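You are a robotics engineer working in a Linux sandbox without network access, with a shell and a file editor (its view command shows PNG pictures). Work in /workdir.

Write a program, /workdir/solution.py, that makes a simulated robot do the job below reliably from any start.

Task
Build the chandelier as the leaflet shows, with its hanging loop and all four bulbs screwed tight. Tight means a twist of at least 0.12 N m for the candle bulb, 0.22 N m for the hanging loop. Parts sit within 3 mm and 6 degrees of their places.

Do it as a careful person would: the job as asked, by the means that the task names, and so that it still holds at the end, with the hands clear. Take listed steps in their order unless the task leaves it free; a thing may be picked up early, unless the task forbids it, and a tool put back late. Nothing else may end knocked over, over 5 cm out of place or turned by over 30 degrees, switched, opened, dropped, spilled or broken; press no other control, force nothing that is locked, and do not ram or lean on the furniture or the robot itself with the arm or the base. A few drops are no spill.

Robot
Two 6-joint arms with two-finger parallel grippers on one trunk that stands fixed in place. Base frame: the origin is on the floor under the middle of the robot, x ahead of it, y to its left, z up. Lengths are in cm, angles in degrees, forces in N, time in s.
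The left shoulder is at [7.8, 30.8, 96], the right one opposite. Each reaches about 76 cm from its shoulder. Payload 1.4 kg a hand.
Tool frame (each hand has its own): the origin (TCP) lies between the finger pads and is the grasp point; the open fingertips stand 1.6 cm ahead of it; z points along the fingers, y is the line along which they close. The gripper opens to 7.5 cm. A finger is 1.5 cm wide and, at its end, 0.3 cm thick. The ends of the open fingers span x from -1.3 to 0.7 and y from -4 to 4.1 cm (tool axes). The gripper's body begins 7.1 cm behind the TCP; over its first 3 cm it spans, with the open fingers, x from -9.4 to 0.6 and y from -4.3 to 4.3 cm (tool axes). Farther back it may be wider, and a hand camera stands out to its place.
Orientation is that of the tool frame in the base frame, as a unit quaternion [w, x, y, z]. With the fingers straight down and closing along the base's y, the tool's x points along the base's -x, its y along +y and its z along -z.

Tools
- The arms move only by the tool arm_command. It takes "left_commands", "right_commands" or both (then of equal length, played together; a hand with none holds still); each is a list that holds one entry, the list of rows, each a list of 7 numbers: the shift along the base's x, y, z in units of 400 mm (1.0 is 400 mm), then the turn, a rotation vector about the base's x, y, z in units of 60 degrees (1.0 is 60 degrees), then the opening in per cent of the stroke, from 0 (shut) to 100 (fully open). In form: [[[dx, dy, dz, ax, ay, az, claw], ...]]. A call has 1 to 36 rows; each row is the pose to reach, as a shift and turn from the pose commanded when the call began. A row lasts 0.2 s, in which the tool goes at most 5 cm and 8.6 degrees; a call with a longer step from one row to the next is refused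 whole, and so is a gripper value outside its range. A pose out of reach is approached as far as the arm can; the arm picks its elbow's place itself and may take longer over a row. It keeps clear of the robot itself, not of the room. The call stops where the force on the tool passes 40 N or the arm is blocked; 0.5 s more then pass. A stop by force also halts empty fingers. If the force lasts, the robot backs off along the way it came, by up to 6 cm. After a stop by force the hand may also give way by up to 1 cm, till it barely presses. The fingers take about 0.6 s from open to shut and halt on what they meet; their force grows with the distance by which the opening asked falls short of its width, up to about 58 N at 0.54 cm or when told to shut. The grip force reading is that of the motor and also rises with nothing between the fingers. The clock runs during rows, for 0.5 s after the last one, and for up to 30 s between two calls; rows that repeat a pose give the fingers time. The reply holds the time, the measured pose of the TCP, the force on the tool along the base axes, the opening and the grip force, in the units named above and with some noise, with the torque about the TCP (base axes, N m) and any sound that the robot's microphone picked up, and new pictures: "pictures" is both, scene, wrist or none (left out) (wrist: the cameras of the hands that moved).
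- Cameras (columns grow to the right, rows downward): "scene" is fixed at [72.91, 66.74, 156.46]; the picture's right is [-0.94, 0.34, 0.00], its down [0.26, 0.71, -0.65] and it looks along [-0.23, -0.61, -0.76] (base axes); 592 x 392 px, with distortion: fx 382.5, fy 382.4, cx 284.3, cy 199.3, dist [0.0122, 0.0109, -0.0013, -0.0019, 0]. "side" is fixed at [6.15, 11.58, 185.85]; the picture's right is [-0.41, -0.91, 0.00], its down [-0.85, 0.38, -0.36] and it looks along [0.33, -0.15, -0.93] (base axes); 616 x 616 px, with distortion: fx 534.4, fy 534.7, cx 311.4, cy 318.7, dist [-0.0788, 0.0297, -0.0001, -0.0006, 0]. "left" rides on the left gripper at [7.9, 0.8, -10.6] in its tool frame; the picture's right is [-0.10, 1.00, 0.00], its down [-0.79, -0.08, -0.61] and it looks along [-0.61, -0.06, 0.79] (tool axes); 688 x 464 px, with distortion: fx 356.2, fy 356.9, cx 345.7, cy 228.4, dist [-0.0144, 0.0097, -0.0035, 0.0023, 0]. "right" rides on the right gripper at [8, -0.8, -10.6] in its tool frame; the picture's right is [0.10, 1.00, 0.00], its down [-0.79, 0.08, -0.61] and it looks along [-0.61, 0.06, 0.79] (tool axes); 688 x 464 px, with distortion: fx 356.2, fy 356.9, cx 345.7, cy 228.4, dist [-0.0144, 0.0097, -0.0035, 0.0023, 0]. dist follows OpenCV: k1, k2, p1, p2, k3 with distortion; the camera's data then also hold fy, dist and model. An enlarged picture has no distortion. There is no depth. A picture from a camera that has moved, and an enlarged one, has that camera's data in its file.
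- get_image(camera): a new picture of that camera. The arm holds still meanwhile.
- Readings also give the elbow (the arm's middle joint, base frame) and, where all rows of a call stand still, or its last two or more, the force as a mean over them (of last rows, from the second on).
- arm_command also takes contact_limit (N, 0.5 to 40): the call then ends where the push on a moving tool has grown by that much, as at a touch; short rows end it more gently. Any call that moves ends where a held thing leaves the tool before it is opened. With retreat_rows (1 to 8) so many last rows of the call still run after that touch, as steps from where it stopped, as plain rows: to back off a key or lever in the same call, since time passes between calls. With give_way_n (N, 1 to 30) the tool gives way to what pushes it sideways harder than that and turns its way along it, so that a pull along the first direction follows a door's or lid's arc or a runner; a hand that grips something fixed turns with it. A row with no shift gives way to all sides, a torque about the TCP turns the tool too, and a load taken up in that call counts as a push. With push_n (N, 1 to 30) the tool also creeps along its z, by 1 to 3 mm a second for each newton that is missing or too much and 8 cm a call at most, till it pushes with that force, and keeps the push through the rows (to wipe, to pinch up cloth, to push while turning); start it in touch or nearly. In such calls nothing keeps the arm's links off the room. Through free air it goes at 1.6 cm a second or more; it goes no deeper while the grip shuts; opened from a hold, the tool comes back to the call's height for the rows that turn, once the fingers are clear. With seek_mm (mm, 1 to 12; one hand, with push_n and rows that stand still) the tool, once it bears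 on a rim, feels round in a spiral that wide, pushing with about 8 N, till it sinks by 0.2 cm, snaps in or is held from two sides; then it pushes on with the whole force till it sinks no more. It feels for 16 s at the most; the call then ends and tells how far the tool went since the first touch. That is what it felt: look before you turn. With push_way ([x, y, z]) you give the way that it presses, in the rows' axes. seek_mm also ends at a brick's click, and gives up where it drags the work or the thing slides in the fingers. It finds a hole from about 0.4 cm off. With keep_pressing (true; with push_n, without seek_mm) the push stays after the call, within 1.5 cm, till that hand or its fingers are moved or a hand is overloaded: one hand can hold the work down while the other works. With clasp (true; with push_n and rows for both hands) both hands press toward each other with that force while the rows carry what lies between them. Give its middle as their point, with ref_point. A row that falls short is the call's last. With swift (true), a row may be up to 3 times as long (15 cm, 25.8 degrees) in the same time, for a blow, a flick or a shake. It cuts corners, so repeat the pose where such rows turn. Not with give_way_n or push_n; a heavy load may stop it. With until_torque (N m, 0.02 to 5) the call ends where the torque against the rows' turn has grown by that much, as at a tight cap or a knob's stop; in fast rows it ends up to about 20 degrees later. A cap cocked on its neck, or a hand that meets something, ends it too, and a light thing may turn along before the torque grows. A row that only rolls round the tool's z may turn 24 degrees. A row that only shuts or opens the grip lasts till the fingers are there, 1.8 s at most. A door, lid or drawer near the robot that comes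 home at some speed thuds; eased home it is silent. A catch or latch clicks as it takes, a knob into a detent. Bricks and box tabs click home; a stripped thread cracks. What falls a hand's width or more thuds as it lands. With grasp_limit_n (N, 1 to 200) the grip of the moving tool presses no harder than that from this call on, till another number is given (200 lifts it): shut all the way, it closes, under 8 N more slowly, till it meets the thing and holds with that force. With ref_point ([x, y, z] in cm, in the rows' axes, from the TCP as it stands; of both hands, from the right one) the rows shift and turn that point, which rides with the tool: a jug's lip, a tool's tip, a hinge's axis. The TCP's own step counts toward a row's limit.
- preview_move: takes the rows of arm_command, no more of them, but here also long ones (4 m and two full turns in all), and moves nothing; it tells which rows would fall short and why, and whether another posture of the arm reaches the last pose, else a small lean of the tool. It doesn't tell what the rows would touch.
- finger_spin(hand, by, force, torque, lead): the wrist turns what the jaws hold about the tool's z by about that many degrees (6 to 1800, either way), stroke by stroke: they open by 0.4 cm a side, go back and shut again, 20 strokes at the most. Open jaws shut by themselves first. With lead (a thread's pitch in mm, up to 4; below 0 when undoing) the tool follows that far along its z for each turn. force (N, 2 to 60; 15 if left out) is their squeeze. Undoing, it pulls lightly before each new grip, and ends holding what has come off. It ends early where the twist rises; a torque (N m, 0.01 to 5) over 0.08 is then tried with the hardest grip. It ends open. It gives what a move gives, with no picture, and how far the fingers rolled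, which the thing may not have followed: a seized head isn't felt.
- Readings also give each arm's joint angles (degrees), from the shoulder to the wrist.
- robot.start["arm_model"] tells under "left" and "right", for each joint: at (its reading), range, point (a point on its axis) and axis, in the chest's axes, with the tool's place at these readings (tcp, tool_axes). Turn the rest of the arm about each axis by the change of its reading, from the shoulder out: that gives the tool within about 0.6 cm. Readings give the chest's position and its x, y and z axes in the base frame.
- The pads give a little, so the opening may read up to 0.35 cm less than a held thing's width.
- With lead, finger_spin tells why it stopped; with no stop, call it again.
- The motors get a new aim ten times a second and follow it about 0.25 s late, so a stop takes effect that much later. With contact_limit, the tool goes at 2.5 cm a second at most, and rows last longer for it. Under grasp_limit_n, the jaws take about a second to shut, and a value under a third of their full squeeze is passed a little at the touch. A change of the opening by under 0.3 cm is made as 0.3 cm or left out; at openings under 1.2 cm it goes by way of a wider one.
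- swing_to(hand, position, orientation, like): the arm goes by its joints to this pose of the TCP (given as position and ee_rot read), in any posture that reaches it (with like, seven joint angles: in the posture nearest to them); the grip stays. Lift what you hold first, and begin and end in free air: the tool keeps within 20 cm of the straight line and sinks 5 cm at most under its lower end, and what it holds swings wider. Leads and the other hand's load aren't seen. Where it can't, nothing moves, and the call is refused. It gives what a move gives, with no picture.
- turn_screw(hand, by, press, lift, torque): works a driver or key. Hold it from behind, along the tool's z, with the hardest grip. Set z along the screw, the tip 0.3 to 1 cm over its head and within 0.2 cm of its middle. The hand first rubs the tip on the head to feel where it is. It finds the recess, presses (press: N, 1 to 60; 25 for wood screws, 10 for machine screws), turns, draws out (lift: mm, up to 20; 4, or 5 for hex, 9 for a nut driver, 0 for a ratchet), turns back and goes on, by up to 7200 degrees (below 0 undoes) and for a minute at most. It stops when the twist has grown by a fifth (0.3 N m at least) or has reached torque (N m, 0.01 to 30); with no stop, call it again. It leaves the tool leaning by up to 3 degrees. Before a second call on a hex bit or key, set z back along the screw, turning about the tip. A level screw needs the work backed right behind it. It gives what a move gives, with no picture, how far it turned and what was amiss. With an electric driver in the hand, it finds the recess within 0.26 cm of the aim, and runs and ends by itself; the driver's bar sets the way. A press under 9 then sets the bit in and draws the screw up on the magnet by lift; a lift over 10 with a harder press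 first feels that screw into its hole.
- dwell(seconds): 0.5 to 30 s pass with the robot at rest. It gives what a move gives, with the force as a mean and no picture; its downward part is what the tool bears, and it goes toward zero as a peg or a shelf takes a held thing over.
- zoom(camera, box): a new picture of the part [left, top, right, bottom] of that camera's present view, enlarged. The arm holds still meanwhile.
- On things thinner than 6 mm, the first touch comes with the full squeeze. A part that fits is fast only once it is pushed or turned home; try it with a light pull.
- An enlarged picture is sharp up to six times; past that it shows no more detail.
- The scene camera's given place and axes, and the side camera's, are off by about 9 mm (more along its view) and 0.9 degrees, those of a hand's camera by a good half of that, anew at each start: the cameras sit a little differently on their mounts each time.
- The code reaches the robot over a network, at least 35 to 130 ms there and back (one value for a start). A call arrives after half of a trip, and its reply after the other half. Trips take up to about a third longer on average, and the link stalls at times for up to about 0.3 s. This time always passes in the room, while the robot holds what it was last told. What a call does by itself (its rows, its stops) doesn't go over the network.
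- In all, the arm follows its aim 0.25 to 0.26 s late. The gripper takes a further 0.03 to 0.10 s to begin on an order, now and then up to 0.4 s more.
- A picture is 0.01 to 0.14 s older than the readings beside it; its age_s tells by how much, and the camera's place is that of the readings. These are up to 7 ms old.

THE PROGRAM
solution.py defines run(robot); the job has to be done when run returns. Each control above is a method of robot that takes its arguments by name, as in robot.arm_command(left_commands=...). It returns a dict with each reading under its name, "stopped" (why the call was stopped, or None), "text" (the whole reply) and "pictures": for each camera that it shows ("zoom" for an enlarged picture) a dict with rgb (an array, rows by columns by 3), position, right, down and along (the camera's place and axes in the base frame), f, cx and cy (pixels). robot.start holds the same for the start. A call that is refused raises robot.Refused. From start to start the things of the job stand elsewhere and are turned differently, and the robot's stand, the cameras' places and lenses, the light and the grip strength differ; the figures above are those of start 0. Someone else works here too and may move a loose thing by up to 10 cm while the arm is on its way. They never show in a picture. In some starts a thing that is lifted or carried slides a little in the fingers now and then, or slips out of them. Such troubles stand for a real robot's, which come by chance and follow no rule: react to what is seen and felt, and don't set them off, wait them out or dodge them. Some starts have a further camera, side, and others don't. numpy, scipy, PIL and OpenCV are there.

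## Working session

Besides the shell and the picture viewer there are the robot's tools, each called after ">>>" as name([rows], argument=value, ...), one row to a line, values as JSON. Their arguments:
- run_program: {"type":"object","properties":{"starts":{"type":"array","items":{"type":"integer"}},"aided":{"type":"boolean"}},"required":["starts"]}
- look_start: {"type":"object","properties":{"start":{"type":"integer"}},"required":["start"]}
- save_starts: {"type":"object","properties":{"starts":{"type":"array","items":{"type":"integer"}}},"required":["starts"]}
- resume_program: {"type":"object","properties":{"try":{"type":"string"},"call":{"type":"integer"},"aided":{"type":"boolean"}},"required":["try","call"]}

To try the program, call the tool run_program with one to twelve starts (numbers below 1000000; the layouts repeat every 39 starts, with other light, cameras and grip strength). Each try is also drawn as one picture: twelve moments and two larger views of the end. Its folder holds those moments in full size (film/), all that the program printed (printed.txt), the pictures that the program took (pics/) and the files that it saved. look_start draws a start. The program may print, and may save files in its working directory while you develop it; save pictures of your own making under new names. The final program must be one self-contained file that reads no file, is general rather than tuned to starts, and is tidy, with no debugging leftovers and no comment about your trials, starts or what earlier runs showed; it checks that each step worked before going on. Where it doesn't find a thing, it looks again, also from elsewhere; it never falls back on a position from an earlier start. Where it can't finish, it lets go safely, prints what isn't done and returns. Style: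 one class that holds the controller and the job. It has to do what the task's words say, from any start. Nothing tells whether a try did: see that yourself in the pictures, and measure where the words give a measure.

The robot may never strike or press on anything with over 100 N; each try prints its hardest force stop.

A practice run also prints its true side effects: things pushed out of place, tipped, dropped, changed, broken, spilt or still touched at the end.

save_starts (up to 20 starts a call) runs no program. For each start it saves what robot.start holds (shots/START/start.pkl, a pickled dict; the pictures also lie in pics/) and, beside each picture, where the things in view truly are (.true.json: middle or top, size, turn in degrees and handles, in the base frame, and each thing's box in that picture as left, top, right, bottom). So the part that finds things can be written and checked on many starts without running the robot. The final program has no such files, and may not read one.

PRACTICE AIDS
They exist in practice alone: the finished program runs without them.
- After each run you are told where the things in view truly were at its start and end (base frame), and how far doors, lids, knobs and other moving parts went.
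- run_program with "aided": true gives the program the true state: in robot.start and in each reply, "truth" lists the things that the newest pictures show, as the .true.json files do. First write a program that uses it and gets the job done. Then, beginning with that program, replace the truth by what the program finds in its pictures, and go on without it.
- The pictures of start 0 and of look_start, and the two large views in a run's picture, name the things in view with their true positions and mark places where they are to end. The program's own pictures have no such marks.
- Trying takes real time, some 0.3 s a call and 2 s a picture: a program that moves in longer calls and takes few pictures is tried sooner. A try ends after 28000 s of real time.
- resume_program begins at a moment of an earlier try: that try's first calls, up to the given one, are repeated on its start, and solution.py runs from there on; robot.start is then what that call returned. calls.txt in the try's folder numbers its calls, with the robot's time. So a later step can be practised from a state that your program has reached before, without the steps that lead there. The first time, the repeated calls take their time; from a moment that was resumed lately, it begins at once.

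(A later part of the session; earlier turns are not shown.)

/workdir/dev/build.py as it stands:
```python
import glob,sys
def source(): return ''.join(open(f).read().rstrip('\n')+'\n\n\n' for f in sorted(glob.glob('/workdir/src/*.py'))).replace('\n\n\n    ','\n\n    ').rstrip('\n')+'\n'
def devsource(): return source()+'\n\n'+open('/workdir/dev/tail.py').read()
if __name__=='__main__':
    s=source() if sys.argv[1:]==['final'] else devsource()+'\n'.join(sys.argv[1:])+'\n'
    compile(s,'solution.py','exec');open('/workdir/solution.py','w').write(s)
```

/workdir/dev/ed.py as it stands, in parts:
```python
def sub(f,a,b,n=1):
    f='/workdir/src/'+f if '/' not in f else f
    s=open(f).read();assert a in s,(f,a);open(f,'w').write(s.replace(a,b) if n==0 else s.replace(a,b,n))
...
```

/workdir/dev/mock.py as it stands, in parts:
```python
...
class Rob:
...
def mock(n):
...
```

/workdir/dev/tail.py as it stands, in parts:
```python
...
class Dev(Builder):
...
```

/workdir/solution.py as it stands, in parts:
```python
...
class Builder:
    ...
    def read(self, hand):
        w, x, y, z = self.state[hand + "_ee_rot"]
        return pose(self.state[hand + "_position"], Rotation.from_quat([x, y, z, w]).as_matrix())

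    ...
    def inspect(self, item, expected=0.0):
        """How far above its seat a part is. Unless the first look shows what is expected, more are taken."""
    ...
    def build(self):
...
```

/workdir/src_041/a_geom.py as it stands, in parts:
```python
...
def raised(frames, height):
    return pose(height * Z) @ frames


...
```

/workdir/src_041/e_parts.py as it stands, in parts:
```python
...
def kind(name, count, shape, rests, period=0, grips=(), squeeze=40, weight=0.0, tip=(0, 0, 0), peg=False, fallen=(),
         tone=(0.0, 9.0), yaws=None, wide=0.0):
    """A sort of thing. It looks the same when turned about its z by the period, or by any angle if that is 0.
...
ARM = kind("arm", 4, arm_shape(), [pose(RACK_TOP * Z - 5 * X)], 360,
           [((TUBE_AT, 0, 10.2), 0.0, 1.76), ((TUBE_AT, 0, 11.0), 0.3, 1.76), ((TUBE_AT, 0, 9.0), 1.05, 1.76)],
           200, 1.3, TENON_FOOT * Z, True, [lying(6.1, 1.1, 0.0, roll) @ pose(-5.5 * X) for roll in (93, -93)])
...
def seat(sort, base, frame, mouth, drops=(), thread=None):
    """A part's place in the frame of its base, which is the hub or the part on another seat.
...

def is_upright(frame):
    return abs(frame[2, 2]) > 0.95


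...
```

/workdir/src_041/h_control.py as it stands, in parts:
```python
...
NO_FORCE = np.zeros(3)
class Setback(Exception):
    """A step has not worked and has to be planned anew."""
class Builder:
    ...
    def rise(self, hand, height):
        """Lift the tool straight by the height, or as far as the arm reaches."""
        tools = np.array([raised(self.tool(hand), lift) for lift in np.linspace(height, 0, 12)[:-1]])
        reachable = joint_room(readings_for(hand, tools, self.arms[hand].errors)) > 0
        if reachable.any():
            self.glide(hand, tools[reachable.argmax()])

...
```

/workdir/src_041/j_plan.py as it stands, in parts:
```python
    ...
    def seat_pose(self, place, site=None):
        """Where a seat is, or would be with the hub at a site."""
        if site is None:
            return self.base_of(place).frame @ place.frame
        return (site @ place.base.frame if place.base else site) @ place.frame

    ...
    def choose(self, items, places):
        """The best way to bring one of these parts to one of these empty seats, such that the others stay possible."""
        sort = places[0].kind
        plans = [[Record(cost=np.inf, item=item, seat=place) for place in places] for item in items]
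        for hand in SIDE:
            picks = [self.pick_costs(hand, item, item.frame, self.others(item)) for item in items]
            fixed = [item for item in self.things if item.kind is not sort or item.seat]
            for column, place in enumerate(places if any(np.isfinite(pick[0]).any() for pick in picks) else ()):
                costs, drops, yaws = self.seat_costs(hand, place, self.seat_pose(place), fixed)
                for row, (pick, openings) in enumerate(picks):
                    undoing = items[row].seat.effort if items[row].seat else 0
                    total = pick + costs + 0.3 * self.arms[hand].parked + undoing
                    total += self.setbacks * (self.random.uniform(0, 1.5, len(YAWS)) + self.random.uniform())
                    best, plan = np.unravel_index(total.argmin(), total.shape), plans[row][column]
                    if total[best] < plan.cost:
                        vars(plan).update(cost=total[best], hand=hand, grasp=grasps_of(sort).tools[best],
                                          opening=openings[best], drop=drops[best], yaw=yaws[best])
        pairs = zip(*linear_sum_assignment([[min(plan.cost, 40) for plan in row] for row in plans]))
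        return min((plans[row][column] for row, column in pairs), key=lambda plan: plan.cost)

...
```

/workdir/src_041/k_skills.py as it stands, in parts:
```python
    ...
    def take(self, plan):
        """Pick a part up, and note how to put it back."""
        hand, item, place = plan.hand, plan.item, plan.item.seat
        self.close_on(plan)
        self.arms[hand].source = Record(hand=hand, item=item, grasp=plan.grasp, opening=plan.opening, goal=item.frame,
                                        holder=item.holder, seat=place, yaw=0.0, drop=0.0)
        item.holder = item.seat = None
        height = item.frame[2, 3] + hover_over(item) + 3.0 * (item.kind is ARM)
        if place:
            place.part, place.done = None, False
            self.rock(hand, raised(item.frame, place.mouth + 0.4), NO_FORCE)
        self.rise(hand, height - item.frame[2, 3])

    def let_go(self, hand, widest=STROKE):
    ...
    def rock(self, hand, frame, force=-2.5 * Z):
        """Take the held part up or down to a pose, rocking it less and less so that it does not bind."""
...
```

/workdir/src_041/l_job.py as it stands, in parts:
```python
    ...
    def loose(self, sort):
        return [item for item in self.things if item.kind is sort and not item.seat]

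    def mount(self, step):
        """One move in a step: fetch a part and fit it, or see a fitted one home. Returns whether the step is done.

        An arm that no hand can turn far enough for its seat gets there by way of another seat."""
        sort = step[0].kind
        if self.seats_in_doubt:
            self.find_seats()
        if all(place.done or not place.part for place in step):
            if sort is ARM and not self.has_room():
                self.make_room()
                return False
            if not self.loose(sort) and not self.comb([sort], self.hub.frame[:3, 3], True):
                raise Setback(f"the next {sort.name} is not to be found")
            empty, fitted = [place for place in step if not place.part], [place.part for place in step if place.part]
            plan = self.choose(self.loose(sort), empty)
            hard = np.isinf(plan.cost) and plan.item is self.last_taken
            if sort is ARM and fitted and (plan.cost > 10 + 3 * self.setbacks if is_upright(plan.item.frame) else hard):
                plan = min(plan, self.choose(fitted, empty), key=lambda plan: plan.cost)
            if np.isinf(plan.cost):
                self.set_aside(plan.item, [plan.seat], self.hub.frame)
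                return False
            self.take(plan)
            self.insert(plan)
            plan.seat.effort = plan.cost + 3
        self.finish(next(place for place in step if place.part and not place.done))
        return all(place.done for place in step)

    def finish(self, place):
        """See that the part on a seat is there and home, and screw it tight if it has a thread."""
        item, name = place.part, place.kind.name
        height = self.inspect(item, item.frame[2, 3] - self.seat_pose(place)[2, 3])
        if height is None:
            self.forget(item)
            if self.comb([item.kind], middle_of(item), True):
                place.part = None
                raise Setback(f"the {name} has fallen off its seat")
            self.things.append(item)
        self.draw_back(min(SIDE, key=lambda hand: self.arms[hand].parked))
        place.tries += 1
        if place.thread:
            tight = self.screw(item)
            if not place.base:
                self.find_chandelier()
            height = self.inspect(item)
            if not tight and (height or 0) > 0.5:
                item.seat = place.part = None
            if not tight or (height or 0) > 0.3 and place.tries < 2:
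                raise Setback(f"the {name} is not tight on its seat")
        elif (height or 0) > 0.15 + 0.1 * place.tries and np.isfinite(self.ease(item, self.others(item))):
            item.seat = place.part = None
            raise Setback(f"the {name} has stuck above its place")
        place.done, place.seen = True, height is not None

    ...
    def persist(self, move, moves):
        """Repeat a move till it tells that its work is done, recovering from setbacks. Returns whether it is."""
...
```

View /tmp/m.png

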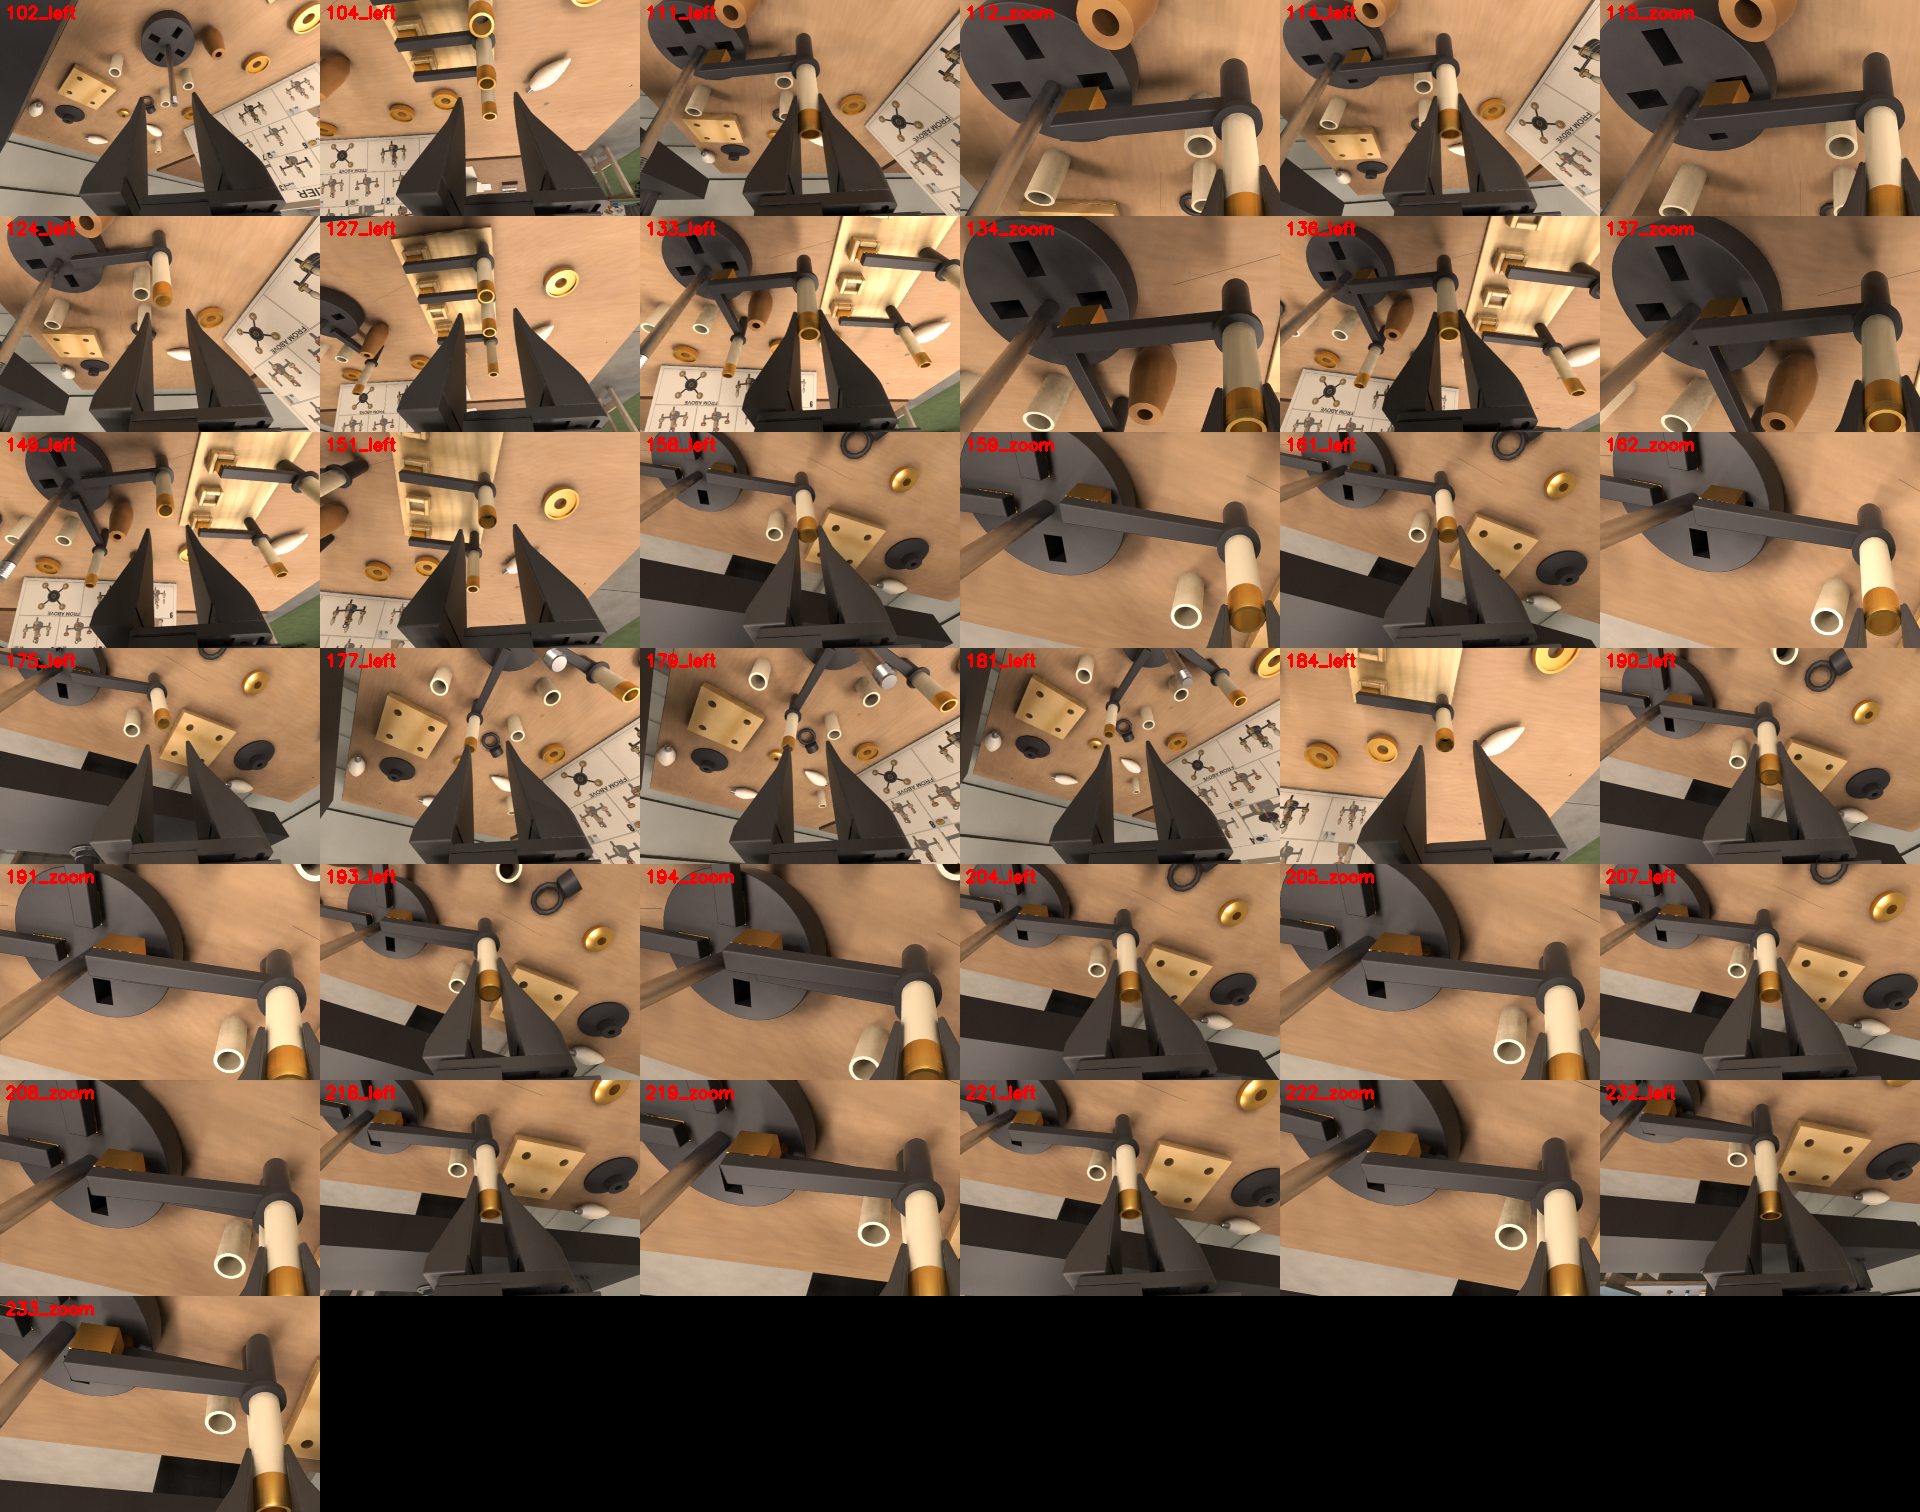

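```bash
cd /workdir/dev; grep -l "has stuck" ../runs/*/printed.txt | tr '\n' ' '; PYTHONPATH=/workdir/dev:$PYTHONPATH python - <<'E'
from ed import *
sub('l_job.py','''            plan = self.choose(self.loose(sort), empty)
            hard = np.isinf(plan.cost) and plan.item is self.last_taken
            if sort is ARM and fitted and (plan.cost > 10 + 3 * self.setbacks if is_upright(plan.item.frame) else hard):
''','''            stuck = [item for item in self.things if item.kind is sort and is_stuck(item)]
            plan = self.choose(stuck or self.loose(sort), empty)
            if is_upright(plan.item.frame):
                hard = plan.cost > 10 + 3 * self.setbacks
            else:
                hard = np.isinf(plan.cost) and plan.item is self.last_taken
            if sort is ARM and fitted and hard and not stuck:
''')
sub('l_job.py','''        An arm that no hand can turn far enough for its seat gets there by way of another seat."""''','''        A part that has stuck is fitted anew before any other. An arm that no hand can turn far enough for its seat
        gets there by way of another seat."""''')
sub('l_job.py','''            if not tight and (height or 0) > 0.5:
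                item.seat = place.part = None
''','''            if not tight and (height or 0) > 0.5:
                place.part = None
''')
sub('l_job.py','''            item.seat = place.part = None
            raise Setback(f"the {name} has stuck''','''            place.part = None
            raise Setback(f"the {name} has stuck''')
sub('e_parts.py','''def is_upright(frame):''','''def is_stuck(item):
    """Whether a part is on a seat that does not count it as fitted."""
    return bool(item.seat) and item.seat.part is not item


def is_upright(frame):''')
sub('j_plan.py','''if item.kind is not sort or item.seat]''','''if item.kind is not sort or item.seat and not is_stuck(item)]''')
sub('k_skills.py','''            self.rock(hand, raised(item.frame, place.mouth + 0.4), NO_FORCE)
        self.rise(hand, height - item.frame[2, 3])
''','''            above = item.frame[2, 3] - self.seat_pose(place)[2, 3]
            self.rock(hand, raised(item.frame, place.mouth + 0.4 - above), NO_FORCE)
        self.rise(hand, max(height - item.frame[2, 3], 1.0))
''')
E
grep -n "def hover_over" -A4 ../src/*.py
cat > exp5.py <<'E'
def _inspect(s,item,expected=0.0,_f=Dev.inspect):
    h=_f(s,item,expected);name=item.kind.name
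    if name in s.todo and (name!='arm' or sum(bool(p.part) for p in s.steps[0])==s.which):
        s.todo.remove(name);print('TEST stuck',name,h);return 0.6
    return h
Dev.inspect=_inspect
def _build(s):
    s.todo=[];s.persist(s.survey,3)
    natural=abs(s.hub.frame[0,3]-25)+abs(s.hub.frame[1,3]-20)<4
    s.which=4 if natural else 2
    s.todo=['arm','candle cup'] if natural else ['arm','hub cover','candle sleeve']
    def go(step):
        s.setbacks=0;ok=s.persist(functools.partial(s.mount,step),30)
        print('STEP',step[0].kind.name,ok,'at call',s.n);return ok
    go(s.steps[0]) and (go(s.steps[5][:2]) if natural else go(s.steps[1]) and go(s.steps[5][:1]) and go(s.steps[6][:1]))
Dev.build=_build
_call=Dev.call
def _c(s,*a,**k):
    if s.n>370: raise RuntimeError('enough')
    return _call(s,*a,**k)
Dev.call=_c
E
cd /workdir; python dev/build.py "$(cat dev/exp5.py)"
```

```text
../runs/025_start2/printed.txt ../runs/042_start418/printed.txt ../src/g_room.py:89:def hover_over(item):
../src/g_room.py-90-    """How far the hand rises from a thing till its fingers are clear of it."""
../src/g_room.py-91-    top = carry(item.frame, item.shape.skin)[:, 2].max()
../src/g_room.py-92-    return float(np.clip(top - carry(item.frame, item.kind.grips[0][0])[2] + 2.8, 4.5, 7.5))
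../src/g_room.py-93-
```

>>> run_program(starts=[418,419], aided=true)

```text
start 418: the program ran to its end; ended at 566 s after 260 calls; force stops 0; side effects: none; picture: runs/043_start418/film.png
truly, at the start (base frame, cm): chandelier hub middle [25.0, 19.9, 83.2], turned -57.0 degrees; chandelier arm middle [23.5, 35.9, 80.7], turned 90.0 degrees; candle cup middle [30.7, 53.3, 74.8], turned 131.0 degrees; candle sleeve middle [27.5, -0.5, 76.6], turned 160.0 degrees; chandelier arm middle [28.7, 35.9, 80.7], turned 90.0 degrees; candle cup middle [52.6, 20.6, 74.8], turned -42.0 degrees; candle sleeve middle [42.4, 7.3, 76.6], turned 22.0 degrees; chandelier arm middle [33.9, 35.9, 80.7], turned 90.0 degrees; candle cup middle [49.3, 31.6, 74.8], turned 133.0 degrees; candle sleeve middle [42.9, -0.9, 76.6], turned -141.0 degrees; chandelier arm middle [39.1, 35.9, 80.7], turned 90.0 degrees; candle cup middle [56.6, -2.3, 74.8], turned 105.0 degrees; candle sleeve middle [61.8, -24.1, 76.6], turned -149.0 degrees; hub cover middle [27.4, -28.6, 75.5], turned 179.0 degrees; oak column middle [38.1, 17.1, 77.9], turned 31.0 degrees; brass collar middle [22.3, 2.1, 74.8], turned -86.0 degrees
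truly, at the end (base frame, cm): chandelier hub middle [32.3, 10.3, 83.2], turned -75.0 degrees; chandelier arm middle [24.7, 8.3, 80.1], turned -165.0 degrees; candle cup middle [29.0, 22.3, 80.4], turned -2.0 degrees; candle sleeve middle [27.5, -0.5, 76.6], turned 160.0 degrees; chandelier arm middle [34.5, 2.7, 80.1], turned -74.0 degrees; candle cup middle [52.6, 20.6, 74.8], turned -42.0 degrees; candle sleeve middle [42.4, 7.3, 76.6], turned 22.0 degrees; chandelier arm middle [40.0, 12.4, 80.1], turned 16.0 degrees; candle cup middle [44.3, 13.7, 80.4], turned -78.0 degrees; candle sleeve middle [42.9, -0.9, 76.6], turned -141.0 degrees; chandelier arm middle [30.3, 18.0, 80.1], turned 106.0 degrees; candle cup middle [56.6, -2.3, 74.8], turned 105.0 degrees; candle sleeve middle [61.8, -24.1, 76.6], turned -149.0 degrees; hub cover middle [27.4, -28.6, 75.5], turned 179.0 degrees; oak column middle [38.1, 17.1, 77.9], turned 31.0 degrees; brass collar middle [40.2, -16.6, 74.8], turned 136.0 degrees
TEST stuck arm -0.0971099200721568
Setback: the arm has stuck above its place.
STEP arm True at call 194
TEST stuck candle cup 0.002264381605101562
Setback: the candle cup has stuck above its place.
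STEP candle cup True at call 260
calls 260 cpu 122 MB 367 seated 6

start 419: the program ran to its end; ended at 696 s after 330 calls; force stops 0; side effects: none; picture: runs/043_start419/film.png
truly, at the start (base frame, cm): chandelier hub middle [47.4, 4.6, 83.2], turned -159.0 degrees; chandelier arm middle [28.5, 20.9, 80.7], turned 90.0 degrees; candle cup middle [31.8, 32.4, 74.8], turned -63.0 degrees; candle sleeve middle [26.8, -40.3, 76.6], turned 31.0 degrees; chandelier arm middle [33.7, 20.9, 80.7], turned 90.0 degrees; candle cup middle [51.6, 36.1, 74.8], turned 49.0 degrees; candle sleeve middle [60.4, -33.2, 76.6], turned -60.0 degrees; chandelier arm middle [38.9, 20.9, 80.7], turned 90.0 degrees; candle cup middle [63.7, 12.6, 74.8], turned 148.0 degrees; candle sleeve middle [50.6, -10.4, 76.6], turned -27.0 degrees; chandelier arm middle [44.1, 20.9, 80.7], turned 90.0 degrees; candle cup middle [61.7, -2.1, 74.8], turned -142.0 degrees; candle sleeve middle [57.6, -16.8, 76.6], turned 35.0 degrees; hub cover middle [52.7, -44.2, 75.5], turned -96.0 degrees; oak column middle [61.3, -23.0, 77.9], turned -156.0 degrees; brass collar middle [44.8, -32.9, 74.8], turned -58.0 degrees
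truly, at the end (base frame, cm): chandelier hub middle [33.2, -0.9, 83.2], turned -134.0 degrees; chandelier arm middle [38.7, 4.9, 80.1], turned 47.0 degrees; candle cup middle [31.8, 32.4, 74.8], turned -63.0 degrees; candle sleeve middle [26.8, -40.3, 76.6], turned 31.0 degrees; chandelier arm middle [27.8, -6.6, 80.1], turned -134.0 degrees; candle cup middle [41.8, 8.3, 80.4], turned 51.0 degrees; candle sleeve middle [41.9, 8.2, 83.4], turned -22.0 degrees; chandelier arm middle [39.0, -6.4, 80.1], turned -44.0 degrees; candle cup middle [63.7, 12.6, 74.8], turned 148.0 degrees; candle sleeve middle [50.6, -10.4, 76.6], turned -27.0 degrees; chandelier arm middle [27.5, 4.6, 80.1], turned 136.0 degrees; candle cup middle [61.7, -2.1, 74.8], turned -142.0 degrees; candle sleeve middle [57.6, -16.8, 76.6], turned 35.0 degrees; hub cover middle [33.3, -0.9, 80.3], turned -51.0 degrees; oak column middle [61.3, -23.0, 77.9], turned -156.0 degrees; brass collar middle [44.8, -32.9, 74.8], turned -58.0 degrees
TEST stuck arm -0.002550530669282125
Setback: the arm has stuck above its place.
STEP arm True at call 214
TEST stuck hub cover 0.07620313185319105
Setback: the hub cover has stuck above its place.
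STEP hub cover True at call 259
STEP candle cup True at call 281
TEST stuck candle sleeve -0.008979172129571111
Setback: the candle sleeve has stuck above its place.
STEP candle sleeve True at call 330
calls 330 cpu 125 MB 363 seated 7
```

```bash
cd /workdir; python dev/build.py final; md5sum solution.py; awk 'length>120' solution.py; for r in 043_start418 043_start419 042_start419 042_start413 042_start417 042_start424 042_start418 042_start416; do echo $r $(stat -c %y runs/$r/solution.py | cut -c12-19) $(ls -tr --time-style=+%T -l runs/$r/ | tail -n +2 | awk '{print $6}' | sed -n '1p;$p'); done; python - <<'E'
import glob,os,time
for r in ('043_start418','043_start419'):
    fs=sorted(glob.glob(f'/workdir/runs/{r}/state_0*.pkl'))
    print(r,[(os.path.basename(f)[6:10],time.strftime('%H:%M:%S',time.gmtime(os.path.getmtime(f)))) for f in fs[::3]])
E
grep -n "FAILED\|SETBACK\|!" runs/043_start41*/log.txt | cut -c1-170 | head -20; diff src_041.solution.py.txt solution.py
```

```text
ac602833847b7c5d1445d9bd7ee9dc0d  solution.py
043_start418 06:52:28 00:00:00 07:07:52
043_start419 06:52:29 00:00:00 07:11:04
042_start419 04:58:57 00:00:00 06:18:20
042_start413 04:59:52 00:00:00 06:24:32
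042_start417 04:59:02 00:00:00 06:49:26
042_start424 04:58:07 00:00:00 06:48:14
042_start418 04:58:06 00:00:00 05:54:43
042_start416 04:59:54 00:00:00 06:15:25
043_start418 [('0000', '06:52:30'), ('0055', '06:57:02'), ('0069', '06:57:49'), ('0105', '06:59:22'), ('0173', '07:03:09'), ('0237', '07:05:57')]
043_start419 [('0000', '06:52:30'), ('0056', '06:56:54'), ('0070', '06:57:46'), ('0106', '06:59:14'), ('0167', '07:02:12'), ('0237', '07:05:43'), ('0307', '07:09:22')]
runs/043_start418/log.txt:306: 173  414.5  -> finish SETBACK the arm has stuck above its place cpu 1.7
runs/043_start418/log.txt:307: 173  414.5 -> mount SETBACK the arm has stuck above its place cpu 6.0
runs/043_start418/log.txt:405: 215  485.7  -> finish SETBACK the candle cup has stuck above its place cpu 0.8
runs/043_start418/log.txt:406: 215  485.7 -> mount SETBACK the candle cup has stuck above its place cpu 3.1
runs/043_start419/log.txt:199: 126  318.1  -> finish SETBACK the arm has stuck above its place cpu 0.6
runs/043_start419/log.txt:200: 126  318.1 -> mount SETBACK the arm has stuck above its place cpu 3.7
runs/043_start419/log.txt:444: 237  527.8  -> finish SETBACK the hub cover has stuck above its place cpu 1.0
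runs/043_start419/log.txt:445: 237  527.8 -> mount SETBACK the hub cover has stuck above its place cpu 3.5
runs/043_start419/log.txt:597: 307  652.9  -> finish SETBACK the candle sleeve has stuck above its place cpu 0.7
runs/043_start419/log.txt:598: 307  652.9 -> mount SETBACK the candle sleeve has stuck above its place cpu 2.4
791a792,796
> def is_stuck(item):
>     """Whether a part is on a seat that does not count it as fitted."""
>     return bool(item.seat) and item.seat.part is not item
> 
> 
1793c1798
<             fixed = [item for item in self.things if item.kind is not sort or item.seat]
---
>             fixed = [item for item in self.things if item.kind is not sort or item.seat and not is_stuck(item)]
2026,2027c2031,2033
<             self.rock(hand, raised(item.frame, place.mouth + 0.4), NO_FORCE)
<         self.rise(hand, height - item.frame[2, 3])
---
>             above = item.frame[2, 3] - self.seat_pose(place)[2, 3]
>             self.rock(hand, raised(item.frame, place.mouth + 0.4 - above), NO_FORCE)
>         self.rise(hand, max(height - item.frame[2, 3], 1.0))
2394c2400,2401
<         An arm that no hand can turn far enough for its seat gets there by way of another seat."""
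---
>         A part that has stuck is fitted anew before any other. An arm that no hand can turn far enough for its seat
>         gets there by way of another seat."""
2405,2407c2412,2418
<             plan = self.choose(self.loose(sort), empty)
<             hard = np.isinf(plan.cost) and plan.item is self.last_taken
<             if sort is ARM and fitted and (plan.cost > 10 + 3 * self.setbacks if is_upright(plan.item.frame) else hard):
---
>             stuck = [item for item in self.things if item.kind is sort and is_stuck(item)]
>             plan = self.choose(stuck or self.loose(sort), empty)
>             if is_upright(plan.item.frame):
>                 hard = plan.cost > 10 + 3 * self.setbacks
>             else:
>                 hard = np.isinf(plan.cost) and plan.item is self.last_taken
>             if sort is ARM and fitted and hard and not stuck:
2436c2447
<                 item.seat = place.part = None
---
>                 place.part = None
2440c2451
<             item.seat = place.part = None
---
>             place.part = None
```

```bash
cd /workdir/dev; export OMP_NUM_THREADS=1 OPENBLAS_NUM_THREADS=1
# whole-job dry runs: the commands of the tested version against those of the fixed one
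cat > /tmp/eq.py <<'E'
import sys,hashlib,build
tail=open('/workdir/dev/tail.py').read();src=open(sys.argv[1]).read()
build.devsource=lambda:src+'\n\n'+tail
import mock,os
os.chdir('/tmp');h=hashlib.md5();f=mock.Rob.arm_command
def g(s,**k): h.update(repr({a:mock.np.round(b,6).tolist() for a,b in k.items()}).encode());return f(s,**k)
mock.Rob.arm_command=g
for n in sys.argv[2:]:
    b=mock.mock(n);b.build();print(sys.argv[1][-20:],n,b.n,h.hexdigest())
E
(PYTHONPATH=$PYTHONPATH:. python /tmp/eq.py /workdir/src_041.solution.py.txt 1 8 13 > /tmp/a.txt 2>&1 & PYTHONPATH=$PYTHONPATH:. python /tmp/eq.py /workdir/solution.py 1 8 13 > /tmp/b.txt 2>&1; wait); cat /tmp/a.txt /tmp/b.txt; cd /workdir; python - <<'E'
import glob,cv2,numpy as np,os
ims=[]
for s in (413,414,415,416,417,419,420,421,422,423,424):
    fs=[f for f in glob.glob(f'runs/042_start{s}/pics/*.png')]
    f=max(fs,key=lambda f:int(os.path.basename(f).split('_')[0]))
    im=cv2.resize(cv2.imread(f),(480,324));cv2.putText(im,str(s),(5,22),0,.8,(0,0,255),2);ims.append(im)
ims.append(ims[0]*0)
cv2.imwrite('/tmp/m.png',np.vstack([np.hstack(ims[i:i+4]) for i in range(0,12,4)]))
print(cv2.imread('runs/042_start421/film.png').shape)
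E
```

```text
The chandelier is built.
_041.solution.py.txt 1 644 b8727ba48a5dc3dbf7aef8db0964cf9a
The chandelier is built.
_041.solution.py.txt 8 651 ede73210110195863345a1e1fea739a9
The chandelier is built.
_041.solution.py.txt 13 650 6a9bd357913a9d6b76b4207ef62ccd2e
The chandelier is built.
/workdir/solution.py 1 644 b8727ba48a5dc3dbf7aef8db0964cf9a
The chandelier is built.
/workdir/solution.py 8 651 ede73210110195863345a1e1fea739a9
The chandelier is built.
/workdir/solution.py 13 650 6a9bd357913a9d6b76b4207ef62ccd2e
(1000, 1280, 3)
```

View /workdir/runs/042_start421/film.png

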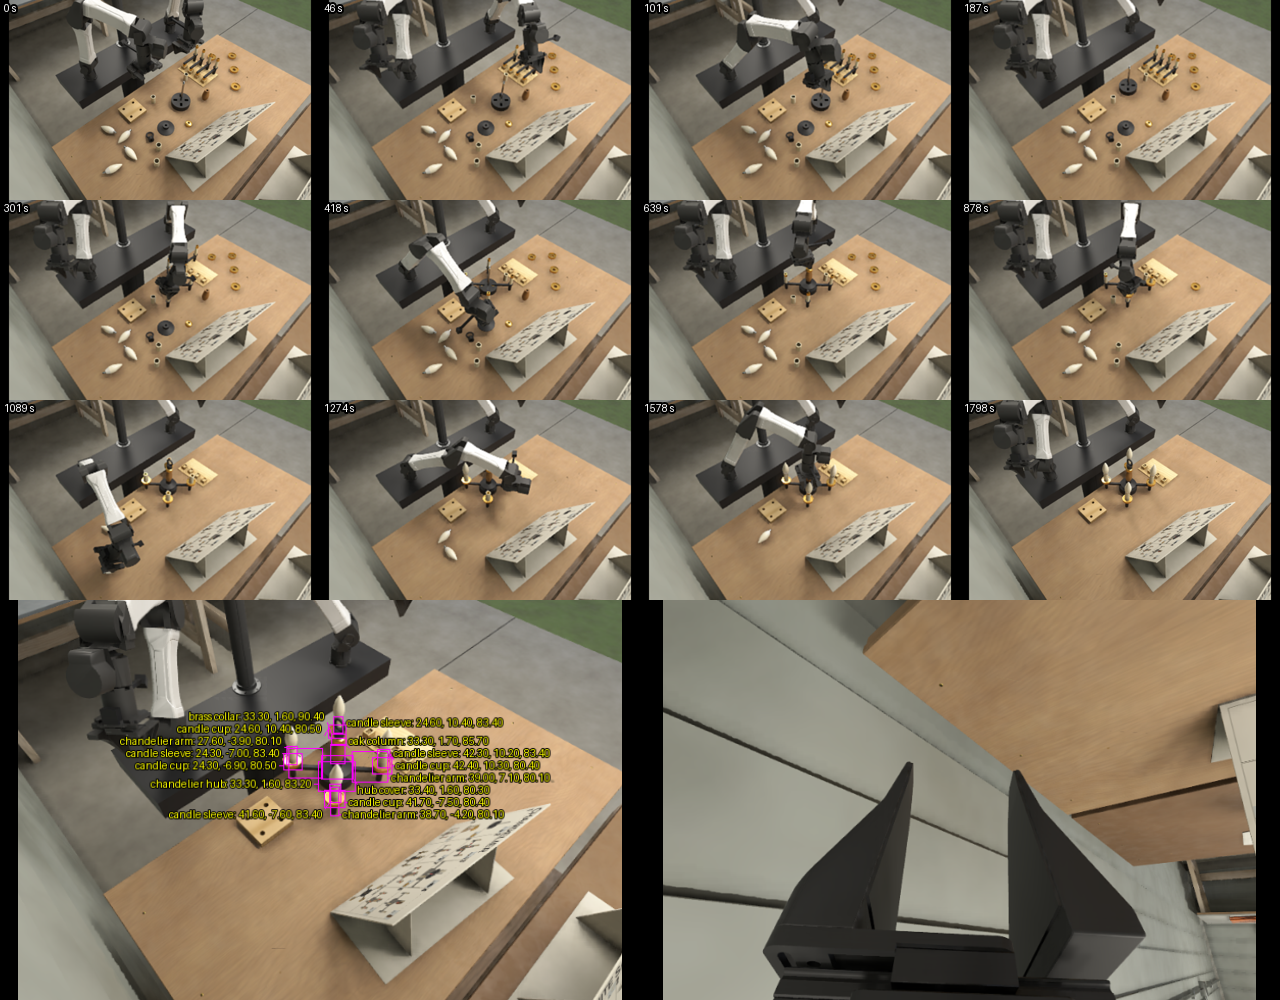

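View /tmp/m.png

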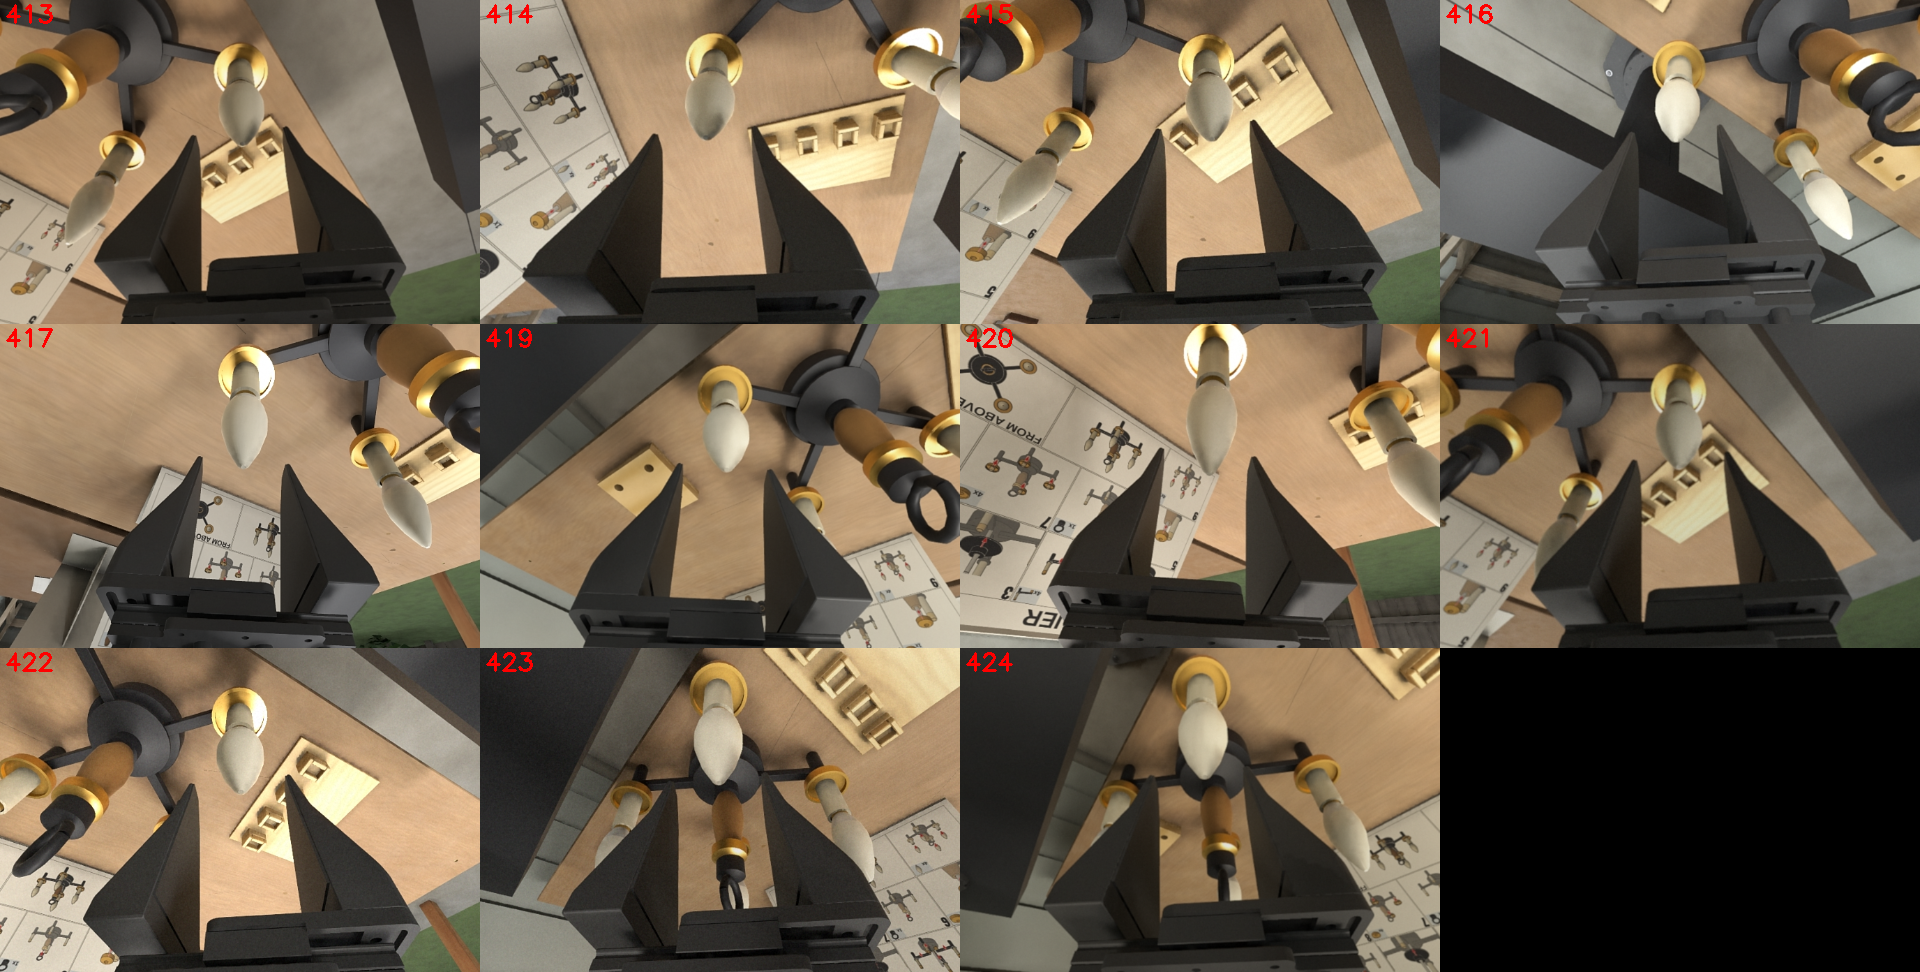

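```bash
cd /workdir; md5sum solution.py; python -c "
import solution,inspect
print([n for n,o in vars(solution).items() if inspect.isclass(o) and o.__module__=='solution'],callable(solution.run))"; grep -c "open(\|pickle\|TEST\|truth\|Dev\b" solution.py; tail -n 14 solution.py; cat runs/042_start4*/printed.txt | grep -c "left the tool"
```

```text
ac602833847b7c5d1445d9bd7ee9dc0d  solution.py
['Setback', 'Builder'] True
0
    def build(self):
        going = self.hub or self.persist(self.survey, 3)
        for step in self.steps:
            if going and not all(place.done for place in step):
                going = self.persist(functools.partial(self.mount, step), 45)
        self.setbacks = 0
        self.persist(self.leave, 4)
        faults = [f"{place.kind.name} not {'seen in its place' if place.done else 'fitted'}"
                  for step in self.steps for place in step if not (place.done and place.seen)]
        print(f"Not done: {', '.join(faults)}." if faults else "The chandelier is built.")


def run(robot):
    Builder(robot).build()
9
```

```bash
cd /workdir && md5sum solution.py && python -c "import ast;ast.parse(open('solution.py').read());print('parses')" && wc -l solution.py && grep -nE "open\(|np\.load|pickle|imread|imwrite|truth" solution.py | head
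```

```text
ac602833847b7c5d1445d9bd7ee9dc0d  solution.py
parses
2503 solution.py
```

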